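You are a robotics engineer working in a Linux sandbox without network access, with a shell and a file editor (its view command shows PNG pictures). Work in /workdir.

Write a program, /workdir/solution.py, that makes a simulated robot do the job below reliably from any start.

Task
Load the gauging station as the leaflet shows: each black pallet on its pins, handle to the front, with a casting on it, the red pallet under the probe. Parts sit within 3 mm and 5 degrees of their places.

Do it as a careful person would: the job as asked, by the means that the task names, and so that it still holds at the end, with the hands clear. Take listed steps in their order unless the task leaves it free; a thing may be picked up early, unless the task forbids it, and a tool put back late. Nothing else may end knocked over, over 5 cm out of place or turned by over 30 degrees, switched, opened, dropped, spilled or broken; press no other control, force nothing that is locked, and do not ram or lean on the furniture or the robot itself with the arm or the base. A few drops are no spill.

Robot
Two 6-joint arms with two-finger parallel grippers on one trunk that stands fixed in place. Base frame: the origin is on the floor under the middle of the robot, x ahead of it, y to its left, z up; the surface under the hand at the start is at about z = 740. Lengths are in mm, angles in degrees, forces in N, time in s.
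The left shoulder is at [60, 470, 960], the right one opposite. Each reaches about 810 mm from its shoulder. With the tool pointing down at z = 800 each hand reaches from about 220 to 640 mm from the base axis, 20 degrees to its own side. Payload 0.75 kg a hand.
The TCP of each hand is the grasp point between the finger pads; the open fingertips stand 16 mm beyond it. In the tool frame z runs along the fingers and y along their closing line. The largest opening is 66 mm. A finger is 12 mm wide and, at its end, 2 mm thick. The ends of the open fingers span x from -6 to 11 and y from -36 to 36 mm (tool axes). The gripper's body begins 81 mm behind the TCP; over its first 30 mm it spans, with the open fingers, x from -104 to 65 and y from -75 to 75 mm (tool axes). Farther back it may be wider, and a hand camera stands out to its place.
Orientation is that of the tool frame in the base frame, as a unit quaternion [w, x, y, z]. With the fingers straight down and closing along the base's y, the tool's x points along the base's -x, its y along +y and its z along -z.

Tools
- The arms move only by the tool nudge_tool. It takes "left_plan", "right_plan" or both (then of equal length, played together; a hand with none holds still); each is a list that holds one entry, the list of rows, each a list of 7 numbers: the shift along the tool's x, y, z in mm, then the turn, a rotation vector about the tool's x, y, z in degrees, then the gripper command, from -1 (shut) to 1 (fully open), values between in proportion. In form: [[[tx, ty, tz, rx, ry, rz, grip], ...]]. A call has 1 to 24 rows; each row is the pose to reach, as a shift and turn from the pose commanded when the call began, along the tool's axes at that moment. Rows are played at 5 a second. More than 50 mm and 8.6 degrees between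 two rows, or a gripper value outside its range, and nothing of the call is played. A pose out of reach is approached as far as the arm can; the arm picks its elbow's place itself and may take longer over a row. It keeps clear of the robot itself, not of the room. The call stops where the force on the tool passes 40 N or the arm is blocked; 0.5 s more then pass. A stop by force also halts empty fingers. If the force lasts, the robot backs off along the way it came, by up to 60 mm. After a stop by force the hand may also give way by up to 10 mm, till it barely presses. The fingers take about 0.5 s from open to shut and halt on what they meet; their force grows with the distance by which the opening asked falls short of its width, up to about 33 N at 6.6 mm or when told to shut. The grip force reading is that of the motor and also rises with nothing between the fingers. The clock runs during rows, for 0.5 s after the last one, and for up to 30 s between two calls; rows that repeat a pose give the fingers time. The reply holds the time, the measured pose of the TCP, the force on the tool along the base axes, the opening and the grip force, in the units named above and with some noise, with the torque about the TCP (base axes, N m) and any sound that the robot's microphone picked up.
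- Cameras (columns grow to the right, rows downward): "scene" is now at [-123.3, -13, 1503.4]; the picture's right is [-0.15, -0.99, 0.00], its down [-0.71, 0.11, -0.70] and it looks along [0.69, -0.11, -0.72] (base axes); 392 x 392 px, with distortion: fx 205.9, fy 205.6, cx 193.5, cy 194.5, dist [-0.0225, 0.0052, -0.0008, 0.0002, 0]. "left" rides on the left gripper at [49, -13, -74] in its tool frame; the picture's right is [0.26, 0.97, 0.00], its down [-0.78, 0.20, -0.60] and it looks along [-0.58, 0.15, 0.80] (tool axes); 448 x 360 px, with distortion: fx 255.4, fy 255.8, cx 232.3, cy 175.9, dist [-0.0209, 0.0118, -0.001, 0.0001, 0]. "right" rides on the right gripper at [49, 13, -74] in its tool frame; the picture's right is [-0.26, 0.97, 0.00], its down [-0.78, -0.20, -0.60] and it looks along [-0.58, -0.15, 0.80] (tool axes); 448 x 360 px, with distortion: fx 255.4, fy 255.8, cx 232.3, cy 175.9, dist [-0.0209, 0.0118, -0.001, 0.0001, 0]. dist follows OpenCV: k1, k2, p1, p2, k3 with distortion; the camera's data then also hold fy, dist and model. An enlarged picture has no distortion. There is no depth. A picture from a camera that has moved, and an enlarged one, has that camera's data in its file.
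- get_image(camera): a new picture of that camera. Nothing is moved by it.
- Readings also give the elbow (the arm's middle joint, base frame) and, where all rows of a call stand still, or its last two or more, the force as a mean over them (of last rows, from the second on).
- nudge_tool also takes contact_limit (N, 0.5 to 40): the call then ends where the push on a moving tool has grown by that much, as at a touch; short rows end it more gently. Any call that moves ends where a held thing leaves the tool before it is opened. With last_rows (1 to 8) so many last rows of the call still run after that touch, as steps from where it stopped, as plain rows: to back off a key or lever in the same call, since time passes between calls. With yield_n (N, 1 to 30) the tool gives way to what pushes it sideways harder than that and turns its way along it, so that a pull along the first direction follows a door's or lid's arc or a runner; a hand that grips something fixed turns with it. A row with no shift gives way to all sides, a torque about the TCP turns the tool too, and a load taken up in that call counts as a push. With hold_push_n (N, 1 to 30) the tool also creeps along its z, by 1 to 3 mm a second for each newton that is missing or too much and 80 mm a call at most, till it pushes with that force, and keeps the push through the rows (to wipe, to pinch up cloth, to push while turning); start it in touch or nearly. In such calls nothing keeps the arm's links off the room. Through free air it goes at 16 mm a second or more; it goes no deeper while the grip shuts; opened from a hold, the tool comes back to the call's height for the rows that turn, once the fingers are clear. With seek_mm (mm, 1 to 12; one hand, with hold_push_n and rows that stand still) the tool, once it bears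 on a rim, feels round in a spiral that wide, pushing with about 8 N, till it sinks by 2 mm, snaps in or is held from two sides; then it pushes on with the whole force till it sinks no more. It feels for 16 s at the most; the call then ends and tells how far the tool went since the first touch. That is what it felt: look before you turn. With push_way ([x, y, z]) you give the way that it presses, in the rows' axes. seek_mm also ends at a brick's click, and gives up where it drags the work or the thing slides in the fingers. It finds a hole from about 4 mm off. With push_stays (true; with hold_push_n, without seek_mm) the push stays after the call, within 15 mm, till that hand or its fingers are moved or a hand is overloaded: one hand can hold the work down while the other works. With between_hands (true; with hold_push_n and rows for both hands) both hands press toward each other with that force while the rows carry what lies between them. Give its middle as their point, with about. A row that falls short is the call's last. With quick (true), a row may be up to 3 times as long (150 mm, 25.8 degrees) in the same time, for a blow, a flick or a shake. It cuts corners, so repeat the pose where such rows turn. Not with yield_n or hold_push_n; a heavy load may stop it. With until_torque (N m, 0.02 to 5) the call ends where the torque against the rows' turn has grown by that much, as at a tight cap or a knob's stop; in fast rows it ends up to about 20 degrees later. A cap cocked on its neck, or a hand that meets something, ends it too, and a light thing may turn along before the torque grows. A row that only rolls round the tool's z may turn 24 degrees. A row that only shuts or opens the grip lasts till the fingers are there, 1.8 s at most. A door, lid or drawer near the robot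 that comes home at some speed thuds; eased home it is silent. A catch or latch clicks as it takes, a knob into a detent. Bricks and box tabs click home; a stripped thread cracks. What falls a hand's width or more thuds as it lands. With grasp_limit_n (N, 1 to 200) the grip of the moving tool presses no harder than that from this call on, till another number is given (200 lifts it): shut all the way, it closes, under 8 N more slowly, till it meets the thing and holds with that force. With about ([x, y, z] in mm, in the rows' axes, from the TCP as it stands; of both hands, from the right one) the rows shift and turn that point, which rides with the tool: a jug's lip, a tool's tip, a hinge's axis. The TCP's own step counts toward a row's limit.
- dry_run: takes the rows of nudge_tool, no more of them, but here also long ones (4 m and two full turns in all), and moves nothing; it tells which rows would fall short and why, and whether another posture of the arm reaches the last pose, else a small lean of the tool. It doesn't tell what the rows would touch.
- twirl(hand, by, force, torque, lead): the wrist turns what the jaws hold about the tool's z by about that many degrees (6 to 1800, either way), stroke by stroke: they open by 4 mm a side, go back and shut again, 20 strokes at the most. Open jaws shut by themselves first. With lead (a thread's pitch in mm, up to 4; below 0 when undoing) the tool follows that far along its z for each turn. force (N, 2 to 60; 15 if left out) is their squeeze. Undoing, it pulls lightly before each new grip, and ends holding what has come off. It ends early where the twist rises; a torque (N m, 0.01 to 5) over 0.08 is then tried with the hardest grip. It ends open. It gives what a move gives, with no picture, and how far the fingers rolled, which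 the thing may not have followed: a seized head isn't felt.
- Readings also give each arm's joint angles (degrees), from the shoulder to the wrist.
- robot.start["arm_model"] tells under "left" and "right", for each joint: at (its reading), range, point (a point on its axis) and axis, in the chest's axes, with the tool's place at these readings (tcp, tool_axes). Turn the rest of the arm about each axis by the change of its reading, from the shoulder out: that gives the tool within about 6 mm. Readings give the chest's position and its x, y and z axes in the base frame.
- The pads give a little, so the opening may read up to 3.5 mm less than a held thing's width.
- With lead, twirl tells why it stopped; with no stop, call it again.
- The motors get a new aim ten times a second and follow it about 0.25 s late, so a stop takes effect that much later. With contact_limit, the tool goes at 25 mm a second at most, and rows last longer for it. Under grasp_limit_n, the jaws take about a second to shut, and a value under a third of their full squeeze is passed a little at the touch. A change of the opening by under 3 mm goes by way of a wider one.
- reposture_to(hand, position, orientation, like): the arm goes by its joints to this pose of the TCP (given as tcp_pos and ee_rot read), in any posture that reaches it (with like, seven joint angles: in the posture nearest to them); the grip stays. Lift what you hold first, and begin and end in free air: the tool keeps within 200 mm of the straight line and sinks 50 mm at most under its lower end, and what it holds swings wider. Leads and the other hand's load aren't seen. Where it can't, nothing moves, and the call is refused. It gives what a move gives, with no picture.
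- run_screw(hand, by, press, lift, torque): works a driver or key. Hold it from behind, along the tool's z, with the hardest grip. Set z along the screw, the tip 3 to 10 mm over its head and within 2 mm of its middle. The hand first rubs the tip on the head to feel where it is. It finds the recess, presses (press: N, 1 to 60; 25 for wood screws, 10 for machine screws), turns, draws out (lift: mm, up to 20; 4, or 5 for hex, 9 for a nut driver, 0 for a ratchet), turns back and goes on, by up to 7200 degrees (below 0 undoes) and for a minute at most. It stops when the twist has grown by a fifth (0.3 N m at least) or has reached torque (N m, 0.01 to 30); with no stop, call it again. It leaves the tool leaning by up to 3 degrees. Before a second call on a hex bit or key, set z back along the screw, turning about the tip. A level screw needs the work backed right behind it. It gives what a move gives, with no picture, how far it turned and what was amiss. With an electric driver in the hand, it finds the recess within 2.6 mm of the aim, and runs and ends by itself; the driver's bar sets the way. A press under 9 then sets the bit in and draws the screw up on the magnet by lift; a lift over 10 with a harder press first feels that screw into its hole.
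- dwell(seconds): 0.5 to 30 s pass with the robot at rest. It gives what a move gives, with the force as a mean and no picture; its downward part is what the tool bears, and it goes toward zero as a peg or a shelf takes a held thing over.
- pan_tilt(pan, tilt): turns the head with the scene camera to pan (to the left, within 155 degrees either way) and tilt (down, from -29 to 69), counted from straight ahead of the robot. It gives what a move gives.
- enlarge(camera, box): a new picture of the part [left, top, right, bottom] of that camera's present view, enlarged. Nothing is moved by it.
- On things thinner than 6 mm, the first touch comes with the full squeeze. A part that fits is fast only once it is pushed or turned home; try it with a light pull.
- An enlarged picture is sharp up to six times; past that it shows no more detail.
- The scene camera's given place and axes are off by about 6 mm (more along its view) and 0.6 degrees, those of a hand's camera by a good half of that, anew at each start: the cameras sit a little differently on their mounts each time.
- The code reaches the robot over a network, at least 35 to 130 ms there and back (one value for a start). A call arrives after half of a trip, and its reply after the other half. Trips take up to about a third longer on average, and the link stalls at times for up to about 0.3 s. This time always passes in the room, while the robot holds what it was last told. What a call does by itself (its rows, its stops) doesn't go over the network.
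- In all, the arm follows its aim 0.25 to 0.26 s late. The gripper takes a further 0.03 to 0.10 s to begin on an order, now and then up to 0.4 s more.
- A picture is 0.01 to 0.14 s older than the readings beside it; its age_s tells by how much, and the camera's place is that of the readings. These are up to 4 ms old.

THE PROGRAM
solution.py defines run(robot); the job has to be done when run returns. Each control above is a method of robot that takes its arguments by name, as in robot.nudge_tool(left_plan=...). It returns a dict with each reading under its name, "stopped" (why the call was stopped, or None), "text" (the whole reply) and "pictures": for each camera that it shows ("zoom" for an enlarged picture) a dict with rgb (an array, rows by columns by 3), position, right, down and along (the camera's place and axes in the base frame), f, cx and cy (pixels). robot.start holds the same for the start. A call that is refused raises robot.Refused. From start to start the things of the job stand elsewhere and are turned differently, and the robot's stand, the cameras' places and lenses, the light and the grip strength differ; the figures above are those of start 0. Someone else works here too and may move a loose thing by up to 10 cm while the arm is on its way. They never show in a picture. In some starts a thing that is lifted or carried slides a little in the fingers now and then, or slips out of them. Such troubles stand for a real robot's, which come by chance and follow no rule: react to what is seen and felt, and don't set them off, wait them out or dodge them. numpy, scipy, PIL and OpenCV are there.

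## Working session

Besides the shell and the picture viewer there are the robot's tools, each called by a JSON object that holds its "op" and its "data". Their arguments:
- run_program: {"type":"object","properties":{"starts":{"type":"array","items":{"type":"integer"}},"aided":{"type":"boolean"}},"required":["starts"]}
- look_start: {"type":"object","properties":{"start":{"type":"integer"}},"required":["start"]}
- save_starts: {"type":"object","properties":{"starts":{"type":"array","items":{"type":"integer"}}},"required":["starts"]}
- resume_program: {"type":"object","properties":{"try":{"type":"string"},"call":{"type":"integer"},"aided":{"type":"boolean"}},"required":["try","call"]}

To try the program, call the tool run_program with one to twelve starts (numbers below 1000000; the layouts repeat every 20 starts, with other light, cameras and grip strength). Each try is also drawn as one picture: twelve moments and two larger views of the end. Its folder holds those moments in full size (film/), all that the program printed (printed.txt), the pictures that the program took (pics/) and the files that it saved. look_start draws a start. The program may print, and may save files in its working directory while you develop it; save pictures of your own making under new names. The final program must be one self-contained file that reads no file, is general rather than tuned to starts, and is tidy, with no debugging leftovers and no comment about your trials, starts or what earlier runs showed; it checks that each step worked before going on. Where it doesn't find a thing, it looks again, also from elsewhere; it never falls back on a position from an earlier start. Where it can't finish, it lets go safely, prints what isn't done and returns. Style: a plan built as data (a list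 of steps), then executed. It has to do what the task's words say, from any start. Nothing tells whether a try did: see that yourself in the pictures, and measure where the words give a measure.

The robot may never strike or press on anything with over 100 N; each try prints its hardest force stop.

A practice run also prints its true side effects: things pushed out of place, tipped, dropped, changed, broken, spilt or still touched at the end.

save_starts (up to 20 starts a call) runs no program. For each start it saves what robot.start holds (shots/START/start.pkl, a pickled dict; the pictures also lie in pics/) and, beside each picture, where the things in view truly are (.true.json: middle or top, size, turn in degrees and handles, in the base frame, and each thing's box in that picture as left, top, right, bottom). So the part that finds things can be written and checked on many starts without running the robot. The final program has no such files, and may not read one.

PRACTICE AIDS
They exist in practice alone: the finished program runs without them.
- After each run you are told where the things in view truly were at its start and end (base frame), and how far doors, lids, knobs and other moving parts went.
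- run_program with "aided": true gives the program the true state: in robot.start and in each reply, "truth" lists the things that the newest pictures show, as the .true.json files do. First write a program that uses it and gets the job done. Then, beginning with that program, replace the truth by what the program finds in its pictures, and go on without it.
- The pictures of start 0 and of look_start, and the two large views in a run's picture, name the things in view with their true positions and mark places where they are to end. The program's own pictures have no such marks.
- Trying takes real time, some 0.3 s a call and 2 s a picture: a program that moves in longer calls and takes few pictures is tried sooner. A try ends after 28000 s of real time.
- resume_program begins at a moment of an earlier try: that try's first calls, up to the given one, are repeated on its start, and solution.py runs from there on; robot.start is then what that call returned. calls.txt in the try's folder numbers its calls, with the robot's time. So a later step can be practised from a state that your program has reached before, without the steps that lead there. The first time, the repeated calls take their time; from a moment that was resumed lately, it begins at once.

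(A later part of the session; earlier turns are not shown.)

```bash
cd /workdir && ls && wc -l src/*.py
```

```text
a.txt
a_tmp.py
b.txt
ba.py
bridge.pkl
build.sh
dbg.py
dev.py
devv.py
explib.py
g1.py
g10.py
g11.py
g12.py
g13.py
g14.py
g15.py
g16.py
g17.py
g18.py
g19.py
g2.py
g3.py
g4.py
g5.py
g6.py
g7.py
g8.py
g9.py
g_plan_old.py
geo1.py
geo2.pkl
geo2.py
kin0.py
mont.py
par.sh
pics
runs
seeks.py
shots
solution.py
src
src_bak5
src_bak6
start0
survey
t1.py
t10.py
t11.py
t2.py
t3.py
t30.py
t31.py
t32.py
t33.py
t34.py
t35.py
t36.py
t37.py
t38.py
t4.py
t5.py
t6.py
t7.py
t8.py
t9.py
view
vis.py
   85 src/a_base.py
  268 src/b_shapes.py
  197 src/c_vision.py
  159 src/d_arm.py
  253 src/e_survey.py
  144 src/f_hand.py
  270 src/g_plan.py
  346 src/h_cell.py
   35 src/z_run.py
 1757 total
```

```bash
cd /workdir && cat src/a_base.py src/b_shapes.py
```

```text
import contextlib
import copy
import functools
import itertools
from dataclasses import dataclass

import cv2
import numpy as np
from scipy.spatial import ConvexHull
from scipy.spatial.transform import Rotation


class Trouble(Exception):
    """A move didn't work out; blame is a hand and its place, where another choice of them may help."""

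    def __init__(self, text, *blame):
        super().__init__(text)
        self.blame = blame


class Stuck(Exception):
    """The job can't go on."""


# ---------------------------------------------------------------- poses (4 x 4, mm and degrees)

inv = np.linalg.inv
norm = np.linalg.norm


def turn(vector):
    """The rotation matrix of a rotation vector."""
    return cv2.Rodrigues(np.radians(np.asarray(vector, float)))[0]


def rotvec(matrix):
    return np.degrees(Rotation.from_matrix(matrix[:3, :3]).as_rotvec())


def frame(position=(0, 0, 0), axes=None):
    pose = np.eye(4)
    pose[:3, 3] = position
    if axes is not None:
        pose[:3, :3] = axes
    return pose


def level(x, y, z, yaw=0.0):
    return frame((x, y, z), turn((0, 0, yaw)))


def shifted(pose, x=0.0, y=0.0, z=0.0):
    return frame((x, y, z)) @ pose


def apply(pose, points):
    return np.asarray(points, float) @ pose[:3, :3].T + pose[:3, 3]


def yaw_of(pose):
    return np.degrees(np.arctan2(pose[1, 0] - pose[0, 1], pose[0, 0] + pose[1, 1]))


def tilt_of(pose):
    return np.degrees(np.arccos(np.clip(pose[2, 2], -1, 1)))


def wrap(angle, period=360.0):
    return (angle + period / 2) % period - period / 2


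def blend(first, second, share):
    axes = turn(share * rotvec(second[:3, :3] @ first[:3, :3].T)) @ first[:3, :3]
    return frame(first[:3, 3] + share * (second[:3, 3] - first[:3, 3]), axes)


def eased(count):
    """Shares of a way that begin and end slowly."""
    return (1 - np.cos(np.pi * np.arange(1, count + 1) / count)) / 2


def gap(first, second):
    """The distance and the angle between two poses."""
    return norm(first[:3, 3] - second[:3, 3]), norm(rotvec(first[:3, :3].T @ second[:3, :3]))


# ---------------------------------------------------------------- shapes of the things

# How the colour changes from the inside of an outline to its outside.
DARK = np.array([0.25, 0.5, 0.25])
BRIGHT = -DARK
RED = np.array([-0.6, 0.5, 0.1])
BLUE = np.array([0.5, 0.2, -0.7])
EITHER = np.zeros(3)  # brighter or darker, as the metal happens to shine
# From where an outline is one: only where its side wall faces the camera, only where not, or only edge on.
NEAR, ALWAYS, FAR, EDGE_ON = 1, 0, -1, 2


def edge_rows(points, outward, colour, seen, along=None):
    """Edge samples, a row each: place, tangent, outward normal, colour step, from where it is seen."""
    count = len(points)
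    along = np.cross([0, 0, 1.0], outward) if along is None else along
    columns = [np.broadcast_to(c, (count, 3)) for c in (points, along, outward, colour)]
    return np.column_stack(columns + [np.full(count, seen)])


def arc(x, y, z, radius, colour, seen=ALWAYS, count=10, start=0.0, span=360.0):
    angles = np.radians(start + span * (np.arange(count) + 0.5) / count)
    outward = np.column_stack([np.cos(angles), np.sin(angles), np.zeros(count)])
    return edge_rows([x, y, z] + radius * outward, outward, colour, seen)


def line(first, second, outward, colour, seen=ALWAYS, spacing=6.0):
    first, way = np.array(first, float), np.subtract(second, first)
    count = max(1, round(norm(way) / spacing))
    points = first + np.outer((np.arange(count) + 0.5) / count, way)
    return edge_rows(points, np.array(outward, float), colour, seen, way / norm(way))


def outline(x0, x1, y0, y1, z, radius, colour, seen=ALWAYS, spacing=6.0):
    """A level rectangle with rounded corners."""
    a, b, c, d = x0 + radius, x1 - radius, y0 + radius, y1 - radius
    rows = [line((a, y0, z), (b, y0, z), (0, -1, 0), colour, seen, spacing),
            line((a, y1, z), (b, y1, z), (0, 1, 0), colour, seen, spacing),
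            line((x0, c, z), (x0, d, z), (-1, 0, 0), colour, seen, spacing),
            line((x1, c, z), (x1, d, z), (1, 0, 0), colour, seen, spacing)]
    if radius > 4:
        for quarter, (x, y) in enumerate([(b, d), (a, d), (a, c), (b, c)]):
            rows.append(arc(x, y, z, radius, colour, seen, 2, 90 * quarter, 90))
    return np.vstack(rows)


def moved_edges(rows, pose):
    axes = pose[:3, :3].T
    return np.column_stack([apply(pose, rows[:, :3]), rows[:, 3:6] @ axes, rows[:, 6:9] @ axes, rows[:, 9:]])


def corners(x, y):
    return itertools.product((-x, x), (-y, y))


def box(x0, x1, y0, y1, z0, z1):
    return np.array(list(itertools.product((x0, x1), (y0, y1), (z0, z1))), float)


def drum(x, y, radius, z0, z1, sides=12):
    angles = 2 * np.pi * np.arange(sides) / sides
    return np.array([(x + radius * np.cos(a), y + radius * np.sin(a), z) for a in angles for z in (z0, z1)])


class Shape:
    """A rigid thing: the edges that show in a picture, and the convex solids that it fills."""

    def __init__(self, edges=(), solids=(box(0, 0.1, 0, 0.1, 0, 0.1),)):
        self.edges = np.vstack(edges) if len(edges) else np.zeros((0, 13))
        self.hulls = [ConvexHull(solid) for solid in solids]
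        planes = [np.unique(hull.equations.round(4), axis=0) for hull in self.hulls]
        self.planes = np.vstack(planes)
        self.firsts = np.cumsum([0] + [len(part) for part in planes[:-1]])
        vertices = np.vstack(solids)
        self.low, self.high = vertices.min(axis=0), vertices.max(axis=0)

    def skin(self):
        """Points spread over its surface."""
        points = []
        for hull in self.hulls:
            for triangle in hull.points[hull.simplices]:
                count = 1 + int(norm(triangle - np.roll(triangle, 1, axis=0), axis=1).max() / 8)
                shares = [(a, b, count - a - b) for a in range(count + 1) for b in range(count + 1 - a)]
                points.append(np.array(shares) @ triangle / count)
        points = np.vstack([hull.points for hull in self.hulls] + points)
        return points[np.unique((points / 11).round(), axis=0, return_index=True)[1]]

    def heights(self, points):
        return points @ self.planes[:, :3].T + self.planes[:, 3]

    def hides(self, eye, points, margin):
        """Which points it hides from the eye when grown by margin; all in its own frame."""
        if not len(points):
            return np.zeros(0, bool)
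        start, end = self.heights(points) - margin, self.heights(eye) - margin
        inward = start > end
        crossing = start / np.where(inward, start - end, np.minimum(start - end, -1e-9))
        enter = np.maximum.reduceat(np.where(inward, crossing, 0), self.firsts, axis=1)
        leave = np.minimum.reduceat(np.where(inward, 1, crossing), self.firsts, axis=1)
        return (np.maximum(enter, 0) < np.minimum(leave, 1)).any(axis=1)

    def distance(self, points, limit):
        """How near the points, given in its own frame, come to it; limit at the most."""
        near = points[((points > self.low - limit) & (points < self.high + limit)).all(axis=1)]
        if not len(near):
            return limit
        return min(limit, np.maximum.reduceat(self.heights(near), self.firsts, axis=1).min())


PIN_SPACING, PIN_HEIGHT = 28.0, 7.0  # a pin from the middle of its nest, and over its plate
TABLE_Z, TRAY_FLOOR = 740.0, 4.0
STORE_TOP, GAUGE_TOP, GAUGE_Y = 62.0, 20.0, -245.0
BOSS_TOP, SPIGOT_TOP = 22.0, 34.0
NESTS = [level(0, y, STORE_TOP) for y in (100, 0, -100)] + [level(0, GAUGE_Y, GAUGE_TOP, 90)]


def pallet_shape(red):
    """Origin under the middle of the body; the handle points along -x."""
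    body, fitting = (RED, -RED) if red else (DARK, BRIGHT)
    edges = [outline(-49.95, 49.95, -39.95, 39.95, 15.8, 8, body, FAR),
             outline(-49.85, 49.85, -39.85, 39.85, 0.4, 8, DARK, NEAR),
             outline(-49.35, 49.35, -39.35, 39.35, 16, 8, BRIGHT, NEAR, spacing=12)]
    edges += [arc(x, 0, 15.9, 6.4 if red else 6.8, -RED if red else DARK, count=14) for x in (-PIN_SPACING, PIN_SPACING)]
    edges += [arc(x, y, 16.3, 2.5, fitting, count=6) for x, y in corners(41, 31)]
    edges += [arc(x, 0, 30.2, 3.4, DARK, count=8) for x in (-60, -85)]
    edges += [line((-97.2, -11, 29.4), (-97.2, 11, 29.4), (-1, 0, 0), DARK, FAR),
              line((-97.0, -11, 29.4), (-97.0, 11, 29.4), (-1, 0, 0), BRIGHT, NEAR),
              line((-40.1, -11, 28.9), (-40.1, 11, 28.9), (1, 0, 0), fitting, FAR),
              line((-40.7, -11, 29.2), (-40.7, 11, 29.2), (1, 0, 0), BRIGHT, NEAR)]
    for side in (-1, 1):
        edges += [line((-94, 14.6 * side, 28.4), (-68, 14.6 * side, 28.4), (0, side, 0), DARK, FAR),
                  line((-94, 14.1 * side, 29.3), (-50, 14.1 * side, 29.3), (0, side, 0), BRIGHT, NEAR)]
    if red:
        edges += [arc(0, 0, 37.85, 19.95, BRIGHT, FAR, count=24), arc(0, 0, 37.4, 19.6, BRIGHT, NEAR, count=24),
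                  arc(0, 0, 38.1, 9.7, DARK, count=16)]
        top = drum(0, 0, 20, BOSS_TOP, 38)
    else:
        edges += [arc(0, 0, 32, 8.5, BRIGHT, NEAR, count=16), arc(0, 0, 34, 6.8, BRIGHT, FAR, count=12),
                  arc(0, 0, 21.4, 17.5, BRIGHT, NEAR, count=20), arc(0, 0, 16.3, 17.7, DARK, NEAR, count=20)]
        top = drum(0, 0, 8.5, BOSS_TOP, SPIGOT_TOP)
    plate = np.vstack([drum(x, y, 8, 0, 16) for x, y in corners(42, 32)])
    return Shape(edges, [plate, box(-97.6, -40.2, -14.7, 14.7, 6, 29.8), drum(0, 0, 17.5, 16, BOSS_TOP), top])


def station_shape():
    """Origin on the table under the middle nest of the store; the nests lie along y."""
    nest = [arc(x, y, 0.2, 2.6, DARK, count=8) for x, y in corners(45, 27)]
    for x in (-PIN_SPACING, PIN_SPACING):
        nest += [arc(x, 0, 4.45, 5.8, BRIGHT, NEAR, count=12), arc(x, 0, 0.1, 5.9, DARK, NEAR, count=12)]
    nest += [outline(-54.4, 54.4, -35.5, 35.5, -0.4, 2, BRIGHT, NEAR, 12)]
    edges = [moved_edges(np.vstack(nest), place) for place in NESTS]
    edges += [moved_edges(outline(-54.4, 54.4, -35.5, 35.5, 0, 2, BRIGHT, FAR, 12), place) for place in NESTS[:3]]
    edges += [arc(x, y, 13.6, 4.4, DARK, count=8) for x in (-70, 70) for y in (-300, 140)]
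    edges += [outline(-81.7, 81.7, -319.5, 164, 11.4, 2, RED * [1, 1, -1], FAR, 20),
              outline(-81.7, 81.7, -319.7, 164, 12, 2, BRIGHT, NEAR, 30)]
    post = line((10.4, 0, 24), (10.4, 0, 132), (1, 0, 0), DARK, EDGE_ON, 12)
    edges += [moved_edges(post, level(x, GAUGE_Y, 0, yaw)) for x in (-65, 65) for yaw in range(0, 360, 15)]
    solids = [box(-82, 82, -320, 164, 0, 12), box(-78, 78, GAUGE_Y - 13, GAUGE_Y + 13, 138, 165)]
    solids += [apply(place, box(-54.5, 54.5, -35.5, 35.5, -7, 0)) for place in NESTS]
    solids += [box(x - 10, x + 10, -155, 155, 12, 56) for x in (-44, 44)]
    solids += [drum(x, GAUGE_Y, radius, 12, top, 8) for x in (-65, 65) for radius, top in ((11, 140), (15, 20))]
    solids += [drum(0, GAUGE_Y, radius, low, top, 6) for radius, low, top in ((3, 90, 120), (9, 112, 140), (13, 165, 188))]
    return Shape(edges, solids)


LUG_PITCH = 60


def casting_shape(close):
    """Origin under the middle of the bore; a lug points along x. From close by, its shine depends on the view."""
    bright, dark = (EITHER, EITHER) if close else (BRIGHT, DARK)
    between_lugs = np.arange(1, 37) % 6 != 0
    edges = [arc(0, 0, 20, 26.45, bright, count=36, start=5)[between_lugs], arc(0, 0, 20, 20.9, dark, count=36),
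             arc(0, 0, 10, 14, bright, count=24), arc(0, 0, 10, 9.5, dark, count=18)]
    if close:
        edges += [arc(0, 0, 1.8, 23.9, EITHER, NEAR, count=36), arc(0, 0, 15, 27, EITHER, NEAR, 36, 5)[between_lugs]]
    lug = arc(26.7, 0, 19.8, 2.6, bright, count=4, start=-80, span=160)
    edges += [moved_edges(lug, level(0, 0, 0, yaw)) for yaw in range(0, 360, LUG_PITCH)]
    wall = [(x, y, z) for x, z in ((20, 0), (23.2, 0), (26.4, 20), (20, 20)) for y in (-5.3, 5.3)]
    return Shape(edges, [apply(level(0, 0, 0, yaw), wall) for yaw in range(0, 360, 24)] + [drum(0, 0, 23.2, 0, 3)])


def tray_shape():
    edges = [outline(-50, 50, -150, 150, 13.5, 10, BLUE, FAR, 12), outline(-50, 50, -150, 150, 0.5, 10, BLUE, NEAR, 12)]
    rims = [box(-50, 50, y - 1.5, y + 1.5, 0, 14) for y in (-148.5, 148.5)]
    rims += [box(x - 1.5, x + 1.5, -150, 150, 0, 14) for x in (-48.5, 48.5)]
    return Shape(edges, rims)


def leaflet_shape():
    """Origin under the middle of its front edge; it leans back along x."""
    edges = [line((0, -210, 1), (0, 210, 1), (-1, 0, 0), BRIGHT, spacing=12),
             line((144, -210, 265), (144, 210, 265), (0, 0, 1), BRIGHT, spacing=24)]
    edges += [line((0, y, 1), (144, y, 265), (0, y / 210, 0), BRIGHT, spacing=12) for y in (-210, 210)]
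    return Shape(edges, [[(x, y, z) for x, z in ((0, 0), (144, 265), (193, 0)) for y in (-210, 210)]])


@functools.lru_cache(maxsize=None)
def fingers_shape(width):
    """Both fingers with their carriages, in the tool's frame."""
    tip = [(-2, 0, 15.4), (7.4, 0, 15.4), (-2, 2.1, 15.4), (7.4, 2.1, 15.4)]
    blade = np.array(tip + [(-24.6, 5.9, -51), (-22, 27.5, -45), (19.8, 5.3, -45), (19.8, 27.5, -45)])
    edges, solids = [], []
    for side in (-1, 1):
        def place(points):
            return (np.array(points) + [0, width / 2, 0]) * [1, side, 1]
        solids += [place(blade), place(box(-24, 25, 5, 28, -72, -45))]
        edges += [line(*place([tip[0], (-14, 3.1, -20)]), (-1, 0, 0), DARK, spacing=3),
                  line(*place([(-1, 0, 15.4), (6.4, 0, 15.4)]), (0, 0, 1), DARK, spacing=1),
                  line(*place([tip[3], (13.7, 14.9, -15)]), (1, side / 2, 0), DARK, spacing=3)]
    return Shape(edges, solids)


SHAPES = {"black": pallet_shape(False), "red": pallet_shape(True), "casting": casting_shape(False),
          "station": station_shape(), "tray": tray_shape(), "leaflet": leaflet_shape()}
CLOSE_SHAPES = dict(SHAPES, casting=casting_shape(True))
LUG_RING = Shape([arc(0, 0, 19.5, 28, BRIGHT, count=180)], [drum(0, 0, 26.4, 0, 20, 24)])
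GRIPPER = Shape(solids=[box(-24, 24, -75, 75, -100, -72), box(-34, 24, -24, 24, -132, -72), box(24, 65, -24, 24, -92, -69),
                        [(x, y, z) for x, z in ((-97, -98), (-110, -122), (-68, -140), (-34, -110)) for y in (-23, 23)],
                        drum(0, 0, 38, -228, -130, 8)])
LINK = Shape(solids=[drum(0, 0, 42, 0, 305, 8)])
PLATFORM = Shape(solids=[box(-300, 176, -700, 700, 600, 832)]
                 + [drum(60, y, radius, 832, top) for y in (-470, 470) for radius, top in ((100, 945), (75, 1020))])
PLATFORM_EDGE = line((179, -380, 832), (179, 380, 832), (1, 0, 0), DARK, spacing=10)


@dataclass(eq=False)
class Thing:
    """A shape at a pose in the room."""
    kind: str
    pose: np.ndarray
    shape: Shape = None

    def __post_init__(self):
        self.shape = self.shape or SHAPES[self.kind]

    @property
    def points(self):
        return apply(self.pose, self.shape.skin)

    def moved(self, shift):
        return Thing(self.kind, shifted(self.pose, *shift), self.shape)


def nearest(points, things, limit):
    """How near the points come to the things; limit at the most."""
    low, high = points.min(axis=0), points.max(axis=0)
    middle, radius = (low + high) / 2, norm(high - low) / 2
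    for thing in things:
        back = inv(thing.pose)
        centre = apply(back, middle)
        if norm(centre - np.clip(centre, thing.shape.low, thing.shape.high)) < radius + limit:
            limit = min(limit, thing.shape.distance(apply(back, points), max(limit, 1)))
    return limit


def apart(thing, things, limit):
    """How near a thing comes to the table and to others, their thin parts included."""
    points = thing.points
    return min([points[:, 2].min() - TABLE_Z, nearest(points, things, limit)]
               + [nearest(other.points, [thing], limit) for other in things])


def fall(thing, things):
    """How far a thing would sink before it meets something."""
    return next(depth for depth in itertools.count(0, 3) if apart(thing.moved((0, 0, -depth)), things, 2) < 2)
```

```bash
cd /workdir && cat src/c_vision.py src/d_arm.py
```

```text
# ---------------------------------------------------------------- fitting shapes to pictures

class View:
    """A picture with its camera."""

    def __init__(self, picture):
        self.rgb = np.ascontiguousarray(picture["rgb"], np.float32)
        self.size = np.array(self.rgb.shape[1::-1])
        self.f = np.array([picture["f"], picture.get("fy", picture["f"])], float)
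        self.centre = np.array([picture["cx"], picture["cy"]], float)
        self.dist = np.array(picture.get("dist", np.zeros(5)), float)
        axes = np.column_stack([picture[key] for key in ("right", "down", "along")])
        self.pose = frame(picture["position"], Rotation.from_matrix(axes).as_matrix())
        self.blurs = {}

    def matrix(self):
        return np.array([[self.f[0], 0, self.centre[0]], [0, self.f[1], self.centre[1]], [0, 0, 1]])

    def pixels(self, points):
        """Where points, given in the camera's frame, show."""
        xy = points[..., :2] / np.maximum(points[..., 2:], 1.0)
        if self.dist.any():
            k1, k2, p1, p2, k3 = self.dist
            x, y = xy[..., 0], xy[..., 1]
            r = np.minimum(x * x + y * y, 4.0)
            gain = 1 + r * (k1 + r * (k2 + r * k3))
            xy = np.stack([x * gain + 2 * p1 * x * y + p2 * (r + 2 * x * x),
                           y * gain + p1 * (r + 2 * y * y) + 2 * p2 * x * y], axis=-1)
        return xy * self.f + self.centre

    def shows(self, pixels, border=3):
        return ((pixels > border) & (pixels < self.size - 1 - border)).all(axis=-1)

    def colours(self, pixels, blur):
        if blur not in self.blurs:
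            self.blurs[blur] = cv2.GaussianBlur(self.rgb, (0, 0), blur)
        pixels = pixels.astype(np.float32)
        return cv2.remap(self.blurs[blur], pixels[..., 0], pixels[..., 1], cv2.INTER_LINEAR,
                         borderMode=cv2.BORDER_REPLICATE)


def mosaic(pictures, f, low, high):
    """Pictures from one place as one view, later ones on top; it spans the slopes from low to high."""
    width, height = (f * (high - low)).astype(int)
    whole = View(dict(pictures[0], rgb=np.zeros((height, width, 3)), f=f, fy=f, cx=-f * low[0], cy=-f * low[1],
                      dist=np.zeros(5)))
    for view in map(View, pictures):
        pixels, _ = cv2.initUndistortRectifyMap(view.matrix(), view.dist, None, whole.matrix(), (width, height), cv2.CV_32FC2)
        inside = cv2.inRange(pixels, (0, 0), tuple(view.size - 1.0))
        cv2.copyTo(cv2.remap(view.rgb, pixels, None, cv2.INTER_CUBIC, borderMode=cv2.BORDER_REPLICATE), inside, whole.rgb)
    return whole


def visible_edges(shape, pose, screens):
    """The edges of a shape that the camera can see; screens are (shape, pose, margin), all in its frame."""
    edges = shape.edges
    eye = inv(pose)[:3, 3]
    sight = eye - edges[:, :3]
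    sight /= norm(sight, axis=1, keepdims=True)
    facing = (sight * edges[:, 6:9]).sum(axis=1)
    keep = np.select([edges[:, 12] == seen for seen in (NEAR, FAR, EDGE_ON)],
                     [facing > 0.12, facing < 0.02, np.abs(facing) < 0.1], True)
    edges = edges[keep & (np.abs(sight[:, 2]) > 0.1)]
    edges = edges[~shape.hides(eye, edges[:, :3], -0.8)]
    for other, other_pose, margin in screens:
        back = inv(other_pose)
        edges = edges[~other.hides(back[:3, 3], apply(back @ pose, edges[:, :3]), margin)]
    return edges


def edge_image(view, edges, pose):
    """The edges that fall in the picture, with their pixels and their outward normals there."""
    points = apply(pose, edges[:, :3])
    pixels = view.pixels(points)
    keep = view.shows(pixels) & (points[:, 2] > 20)
    edges, points, pixels = edges[keep], points[keep], pixels[keep]
    along, outward = (view.pixels(points + 0.2 * edges[:, k:k + 3] @ pose[:3, :3].T) - pixels for k in (3, 6))
    normals = along[:, ::-1] * [1, -1] / (norm(along, axis=1, keepdims=True) + 1e-9)
    return edges, pixels, normals * np.sign((normals * outward).sum(axis=1, keepdims=True))


def step_size(change, colour):
    """A change of colour, as far as it is the expected one."""
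    return np.where(colour.any(axis=-1), (change * colour).sum(axis=-1), np.abs(change @ DARK))


def edge_strength(before, after, colour):
    """The colour step between two pixels, against their brightness."""
    return step_size(after - before, colour) / ((after + before).mean(axis=-1) / 2 + 40)


def search(view, shape, guesses, screens, reach, blur=2.0, taken=()):
    """Slide each guess over the picture by up to reach pixels, but not onto a taken place; the best (score, pose) first."""
    steps = np.arange(-int(reach / blur), int(reach / blur) + 1) * blur
    shifts = np.stack(np.meshgrid(steps, steps), axis=-1).reshape(-1, 2)
    shifts = shifts[norm(shifts, axis=1) <= reach]
    results = []
    for guess in guesses:
        edges, pixels, normals = edge_image(view, visible_edges(shape, guess, screens), guess)
        if len(edges) < 12:
            continue
        every = slice(None, None, 1 + len(edges) // (200 if len(guesses) < 60 else 100))
        edges, spots, half = edges[every], pixels[every] + shifts[:, None], normals[every] * blur
        strength = edge_strength(view.colours(spots - half, blur), view.colours(spots + half, blur), edges[:, 9:12])
        scores = np.tanh(strength / 0.12).mean(axis=1)
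        for place in taken:
            scores[norm(view.pixels(guess[:3, 3]) + shifts - view.pixels(place), axis=1) < 10] = -1
        middle = pixels.mean(axis=0) - view.centre
        old, new = (np.append(p / view.f, 1) for p in (middle, middle + shifts[scores.argmax()]))
        axis = np.cross(old, new) / (norm(old) * norm(new))
        results.append((scores.max(), frame(axes=turn(np.degrees(axis))) @ guess))
    return sorted(results, key=lambda result: -result[0])


def nearest_steps(view, edges, pixels, normals, reach):
    """How far along each normal the fitting colour step lies, and how strong it is."""
    pitch = max(0.5, reach / 8)
    steps = pitch * np.arange(-int(reach / pitch) - 2, int(reach / pitch) + 3)
    spots = pixels[:, None] + steps[:, None] * normals[:, None]
    side = (normals[:, ::-1] * [1, -1])[:, None]
    profile = sum(view.colours(spots + k * side, 0.8 if reach < 6 else 1.4) for k in (-1, 0, 1)) / 3
    rise = step_size(profile[:, 2:] - profile[:, :-2], edges[:, None, 9:12])
    rise /= 2 * pitch * (profile.mean(axis=(1, 2))[:, None] + 40)
    middle, steps = rise[:, 1:-1], steps[2:-2]
    peak = (middle >= rise[:, :-2]) & (middle > rise[:, 2:]) & (middle > 0)
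    best = (np.sqrt(np.abs(middle)) * peak * np.exp(-0.7 * (steps / reach) ** 2)).argmax(axis=1)
    rows = np.arange(len(best))
    before, top, after = (rise[rows, best + k] for k in (0, 1, 2))
    fine = 0.5 * (before - after) / np.minimum(before - 2 * top + after, -1e-9)
    return steps[best] + pitch * np.clip(fine, -0.5, 0.5), top * peak[rows, best]


@dataclass
class Fit:
    pose: np.ndarray
    share: float = 0.0  # of the edges that should show, those that do
    count: int = 0

    @property
    def merit(self):
        return self.share * min(self.count, 60)


def fit(views, shape, pose, screens=(), prior=None, slack=(30, 30, 30, 20, 20, 20), reaches=(8, 5, 3, 2, 2)):
    """Fit a shape's pose in the camera's frame to pictures from one place.

    It is drawn toward prior, the less the greater the slack of each shift and turn in its own axes."""
    prior = pose if prior is None else prior
    pull = np.diag(1 / np.square(np.array(slack, float)))
    result = Fit(pose)
    for reach in reaches:
        visible = visible_edges(shape, pose, screens)
        rows, misses, weights = [], [], []
        for view in views:
            edges, pixels, normals = edge_image(view, visible, pose)
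            if not len(edges):
                continue
            miss, strength = nearest_steps(view, edges, pixels, normals, reach)
            points = apply(pose, edges[:, :3])
            push = normals * view.f / points[:, 2:]
            push = np.column_stack([push, -(push * points[:, :2]).sum(axis=1) / points[:, 2]]) @ pose[:3, :3]
            rows.append(np.hstack([push, np.radians(np.cross(edges[:, :3], push))]))
            misses.append(miss)
            weights.append(np.clip((strength - 0.005) / 0.03, 0, 1))
        if sum(map(len, rows)) < 12:
            return Fit(pose)
        rows, misses, weights = np.vstack(rows), np.concatenate(misses), np.concatenate(weights)
        to_prior = inv(pose) @ prior
        to_prior = np.concatenate([to_prior[:3, 3], rotvec(to_prior)])
        step = np.zeros(6)
        for width in reach * np.array([1.0, 0.6, 0.4, 0.35]):
            trust = weights / (1 + ((misses - rows @ step) / width) ** 2) ** 2 / max(0.7, reach / 4) ** 2
            normal = rows.T @ (rows * trust[:, None]) + pull
            step = np.linalg.solve(normal, rows.T @ (trust * misses) + pull @ to_prior)
        pose = pose @ frame(step[:3], turn(step[3:]))
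        found = (weights > 0.1) & (np.abs(misses - rows @ step) < 1.3)
        result = Fit(pose, found.mean(), int(found.sum()))
    return result


def screens_of(things, camera):
    """What may stand in the way of a camera at that pose, in its frame."""
    back = inv(camera)
    return [(thing.shape, back @ thing.pose, 2) for thing in things] + [(PLATFORM, back, 4)]


def outlines(things, others, camera):
    """The edges of things that show past each other and past the others, in the room's frame."""
    rows = []
    for thing in things:
        screens = screens_of([other for other in things + others if other is not thing], camera)
        shape = CLOSE_SHAPES.get(thing.kind, thing.shape)
        rows.append(moved_edges(visible_edges(shape, inv(camera) @ thing.pose, screens), thing.pose))
    rows = np.vstack(rows)
    rows[:, 12] = ALWAYS
    return rows

# ---------------------------------------------------------------- the arms

UPPER_ARM, FOREARM, WRIST_TO_TCP = np.array([59.55, 0, 300]), 300.0, 199.7
# Waist, shoulder, elbow and three wrist joints; clear of their ends and of the stretched elbow and wrist.
JOINT_RANGE = np.array([(-150, 150), (-95, 64), (32, 165), (-120, 120), (14, 120), (-167, 167)])
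# Friction: how far each joint rests from its command after rising, and after falling.
JOINT_LAG = np.array([(-0.13, 0.25, -0.2, -0.15, -0.15, -0.1), (0.13, 2.9, 0.65, 0.1, 0.1, 0.15)])
# Under a black pallet's weight: degrees of sag, and of more friction, for each mm that a degree of the joint lifts it.
JOINT_SAG, LOAD_FRICTION = np.array([0, 0.077, 0.057, 0.27, 0.08, 1.3]), np.array([0, 0.03, 0.017, 0, 0, 0])
LAG_DOUBT = np.kron([[1, 0.4], [0.4, 1]], np.diag([0.04, 0.4, 0.2, 0.1, 0.1, 0.1]) ** 2)
FULL_OPENING = 66.0


def tool(yaw, tilt=0.0):
    """Tool axes with the fingers down, leaning by tilt toward the heading yaw."""
    return turn((0, 0, yaw)) @ turn((0, -tilt, 0)) @ np.diag([-1.0, 1, -1])


def quaternion(pose):
    return np.roll(Rotation.from_matrix(pose[:3, :3]).as_quat(), 1).tolist()


class Arm:
    """An arm with its gripper. Its poses are those that its motors read."""

    def __init__(self, robot, name):
        self.robot, self.name = robot, name
        self.side = 1 if name == "left" else -1
        self.shoulder = np.array([60.0, 470.0 * self.side, 960.0])
        self.lag, self.doubt = JOINT_LAG.copy(), LAG_DOUBT.copy()
        self.opening = FULL_OPENING
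        self.weight, self.weight_at = 0.0, np.zeros(3)  # what it carries, and where in the tool's frame
        self.read(robot.start)
        self.aim = self.pose

    def read(self, reply):
        axes = Rotation.from_quat(np.roll(reply[self.name + "_ee_rot"], -1)).as_matrix()
        self.pose = frame(reply[self.name + "_tcp_pos"], axes)
        self.width = reply[self.name + "_width"]

    def joints(self, pose):
        """The joint angles that give a pose, or each of many; the elbow is stretched where it is too far."""
        x, y, z = np.moveaxis(pose[..., :3, 3] - WRIST_TO_TCP * pose[..., :3, 2] - self.shoulder, -1, 0)
        upper, offset = norm(UPPER_ARM), np.arctan2(UPPER_ARM[0], UPPER_ARM[2])
        bend = np.arccos(np.clip((x * x + y * y + z * z - upper ** 2 - FOREARM ** 2) / (2 * upper * FOREARM), -1, 1))
        lean = np.arctan2(np.hypot(x, y), z) - np.arctan2(FOREARM * np.sin(bend), upper + FOREARM * np.cos(bend))
        waist, pitch = np.arctan2(y, x), lean + bend
        xs, ys, zs = (np.moveaxis(pose[..., row, :3], -1, 0) for row in range(3))
        ahead, side = np.cos(waist) * xs + np.sin(waist) * ys, np.cos(waist) * ys - np.sin(waist) * xs
        down, along = np.cos(pitch) * ahead - np.sin(pitch) * zs, np.sin(pitch) * ahead + np.cos(pitch) * zs
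        return np.degrees(np.stack([waist, lean - offset, bend + offset, np.arctan2(side[2], down[2]),
                                    np.arccos(np.clip(along[2], -1, 1)), np.arctan2(along[1], -along[0])], axis=-1))

    def links(self, joints):
        """The elbow's place, the wrist's place and the tool's pose at these joint angles."""
        axes = turn((0, 0, joints[0])) @ turn((0, joints[1], 0))
        elbow = self.shoulder + axes @ UPPER_ARM
        axes = axes @ turn((0, joints[2], 0))
        wrist = elbow + FOREARM * axes[:, 2]
        axes = axes @ turn((0, 0, joints[3])) @ turn((0, joints[4], 0)) @ turn((0, 0, joints[5]))
        return elbow, wrist, frame(wrist + WRIST_TO_TCP * axes[:, 2], axes)

    def pose_at(self, joints):
        return self.links(joints)[2]

    def leeway(self, pose):
        """How many degrees the nearest joint has left at a pose, or at each of many."""
        joints = self.joints(np.asarray(pose))
        return np.minimum(joints - JOINT_RANGE[:, 0], JOINT_RANGE[:, 1] - joints).min(axis=-1)

    def play(self, aims, **options):
        """Command these poses, a row each or more; false if the robot stopped on the way."""
        rows = []
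        for last, aim in zip([self.aim] + aims, aims):
            distance, angle = gap(last, aim)
            count = 1 + int(max(distance / 46, angle / 7.6))
            rows += [blend(last, aim, (k + 1) / count) for k in range(count)]
        grip = float(np.clip(2 * self.opening / FULL_OPENING - 1, -1, 1))
        while rows:
            count = len(list(itertools.takewhile(lambda row: gap(self.aim, row)[1] < 120, rows[:24])))
            steps = [inv(self.aim) @ row for row in rows[:count]]
            plan = [[*step[:3, 3].tolist(), *rotvec(step).tolist(), grip] for step in steps]
            reply = self.robot.nudge_tool(**{self.name + "_plan": [plan]}, **options)
            self.read(reply)
            if reply["stopped"] or "as far as the arm can" in reply["text"]:
                print(f"The {self.name} arm was stopped: {reply['stopped'] or 'out of reach'}")
                self.aim = self.pose
                return False
            self.aim, rows = rows[count - 1], rows[count:]
        return True

    def reach_share(self, joints):
        """The shoulder's lag grows with the reach."""
        reach = norm(self.pose_at(joints)[:2, 3] - self.shoulder[:2])
        return np.array([1, (reach + 80) / 680, 1, 1, 1, 1])

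    def sag(self, joints, way):
        """What the carried weight adds to the lag of joints that move this way."""
        if not self.weight:
            return np.zeros(6)
        height, *others = (apply(self.pose_at(joints + step), self.weight_at)[2] for step in (0, *np.eye(6)))
        lifts = self.weight * (np.array(others) - height)
        return -JOINT_SAG * lifts - LOAD_FRICTION * np.abs(lifts) * way

    def follow(self, path, free=True, **options):
        """Lead the tool along a path, each joint commanded ahead by its lag.

        At the end the commands ease off, so that the joints don't creep. In free air the lag is learnt."""
        start = at = self.joints(self.pose)
        way, aims = np.zeros(6), []
        for pose in path:
            step = self.joints(pose) - at
            step[np.abs(step) < 0.04] = 0
            at, way = at + step, np.where(step != 0, np.sign(step), way)
            lag = self.lag * self.reach_share(at)
            command = at - lag.mean(axis=0) + way * (lag[1] - lag[0]) / 2 - self.sag(at, way)
            aims.append(self.pose_at(command))
        done = self.play(aims + [aims[-1]] * 3 + [self.pose_at(at - lag.mean(axis=0) - self.sag(at, 0))], **options)
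        self.doubt += LAG_DOUBT * min(1, 0.005 + np.abs(at - start).max() / 100)
        if done and free:
            self.learn(command + self.sag(at, way), way)
        return done

    def learn(self, command, way):
        """A Kalman step: where the joints have come to rest tells their lag."""
        joints = self.joints(self.pose)
        nudged = [inv(self.pose) @ self.pose_at(joints + step) for step in np.eye(6)]
        slack = inv(np.transpose([[*pose[:3, 3], *rotvec(pose)] for pose in nudged])) * 0.35
        picks = np.hstack([np.diag((way * side > 0) * self.reach_share(joints)) for side in (1, -1)])
        noise = slack @ slack.T + np.diag(np.where(way != 0, 0.04 ** 2, 100))
        gain = self.doubt @ picks.T @ inv(picks @ self.doubt @ picks.T + noise)
        self.lag += (gain @ (joints - command - picks @ self.lag.ravel())).reshape(2, 6)
        self.doubt -= gain @ picks @ self.doubt

    def go(self, pose, pace=25.0, **options):
        """Straight to a pose, at about pace mm a row and slower toward the ends."""
        distance, angle = gap(self.pose, pose)
        count = 1 + int(1.5 * max(distance / pace, angle / 5))
        return self.follow([blend(self.pose, pose, share) for share in eased(count)], **options)

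    def can_reach(self, pose):
        step = inv(self.aim) @ pose
        plan = [[*step[:3, 3].tolist(), *rotvec(step).tolist(), 1]]
        return "fall short" not in self.robot.dry_run(**{self.name + "_plan": [plan]})["text"]

    def grip(self, opening):
        self.opening = opening
        self.play([self.aim] * 8)

    def reposture(self, pose):
        """Go to a nearby pose in free air, which also makes the commanded pose known exactly."""
        joints = self.joints(pose) * [-self.side, 1, 1, -self.side, 1, -self.side]
        try:
            self.read(self.robot.reposture_to(hand=self.name, position=pose[:3, 3].tolist(), orientation=quaternion(pose),
                                              like=np.insert(joints, 2, 0).tolist()))
            self.aim = pose
        except self.robot.Refused as refusal:
            print(f"The {self.name} arm stays as it is: {refusal}")
```

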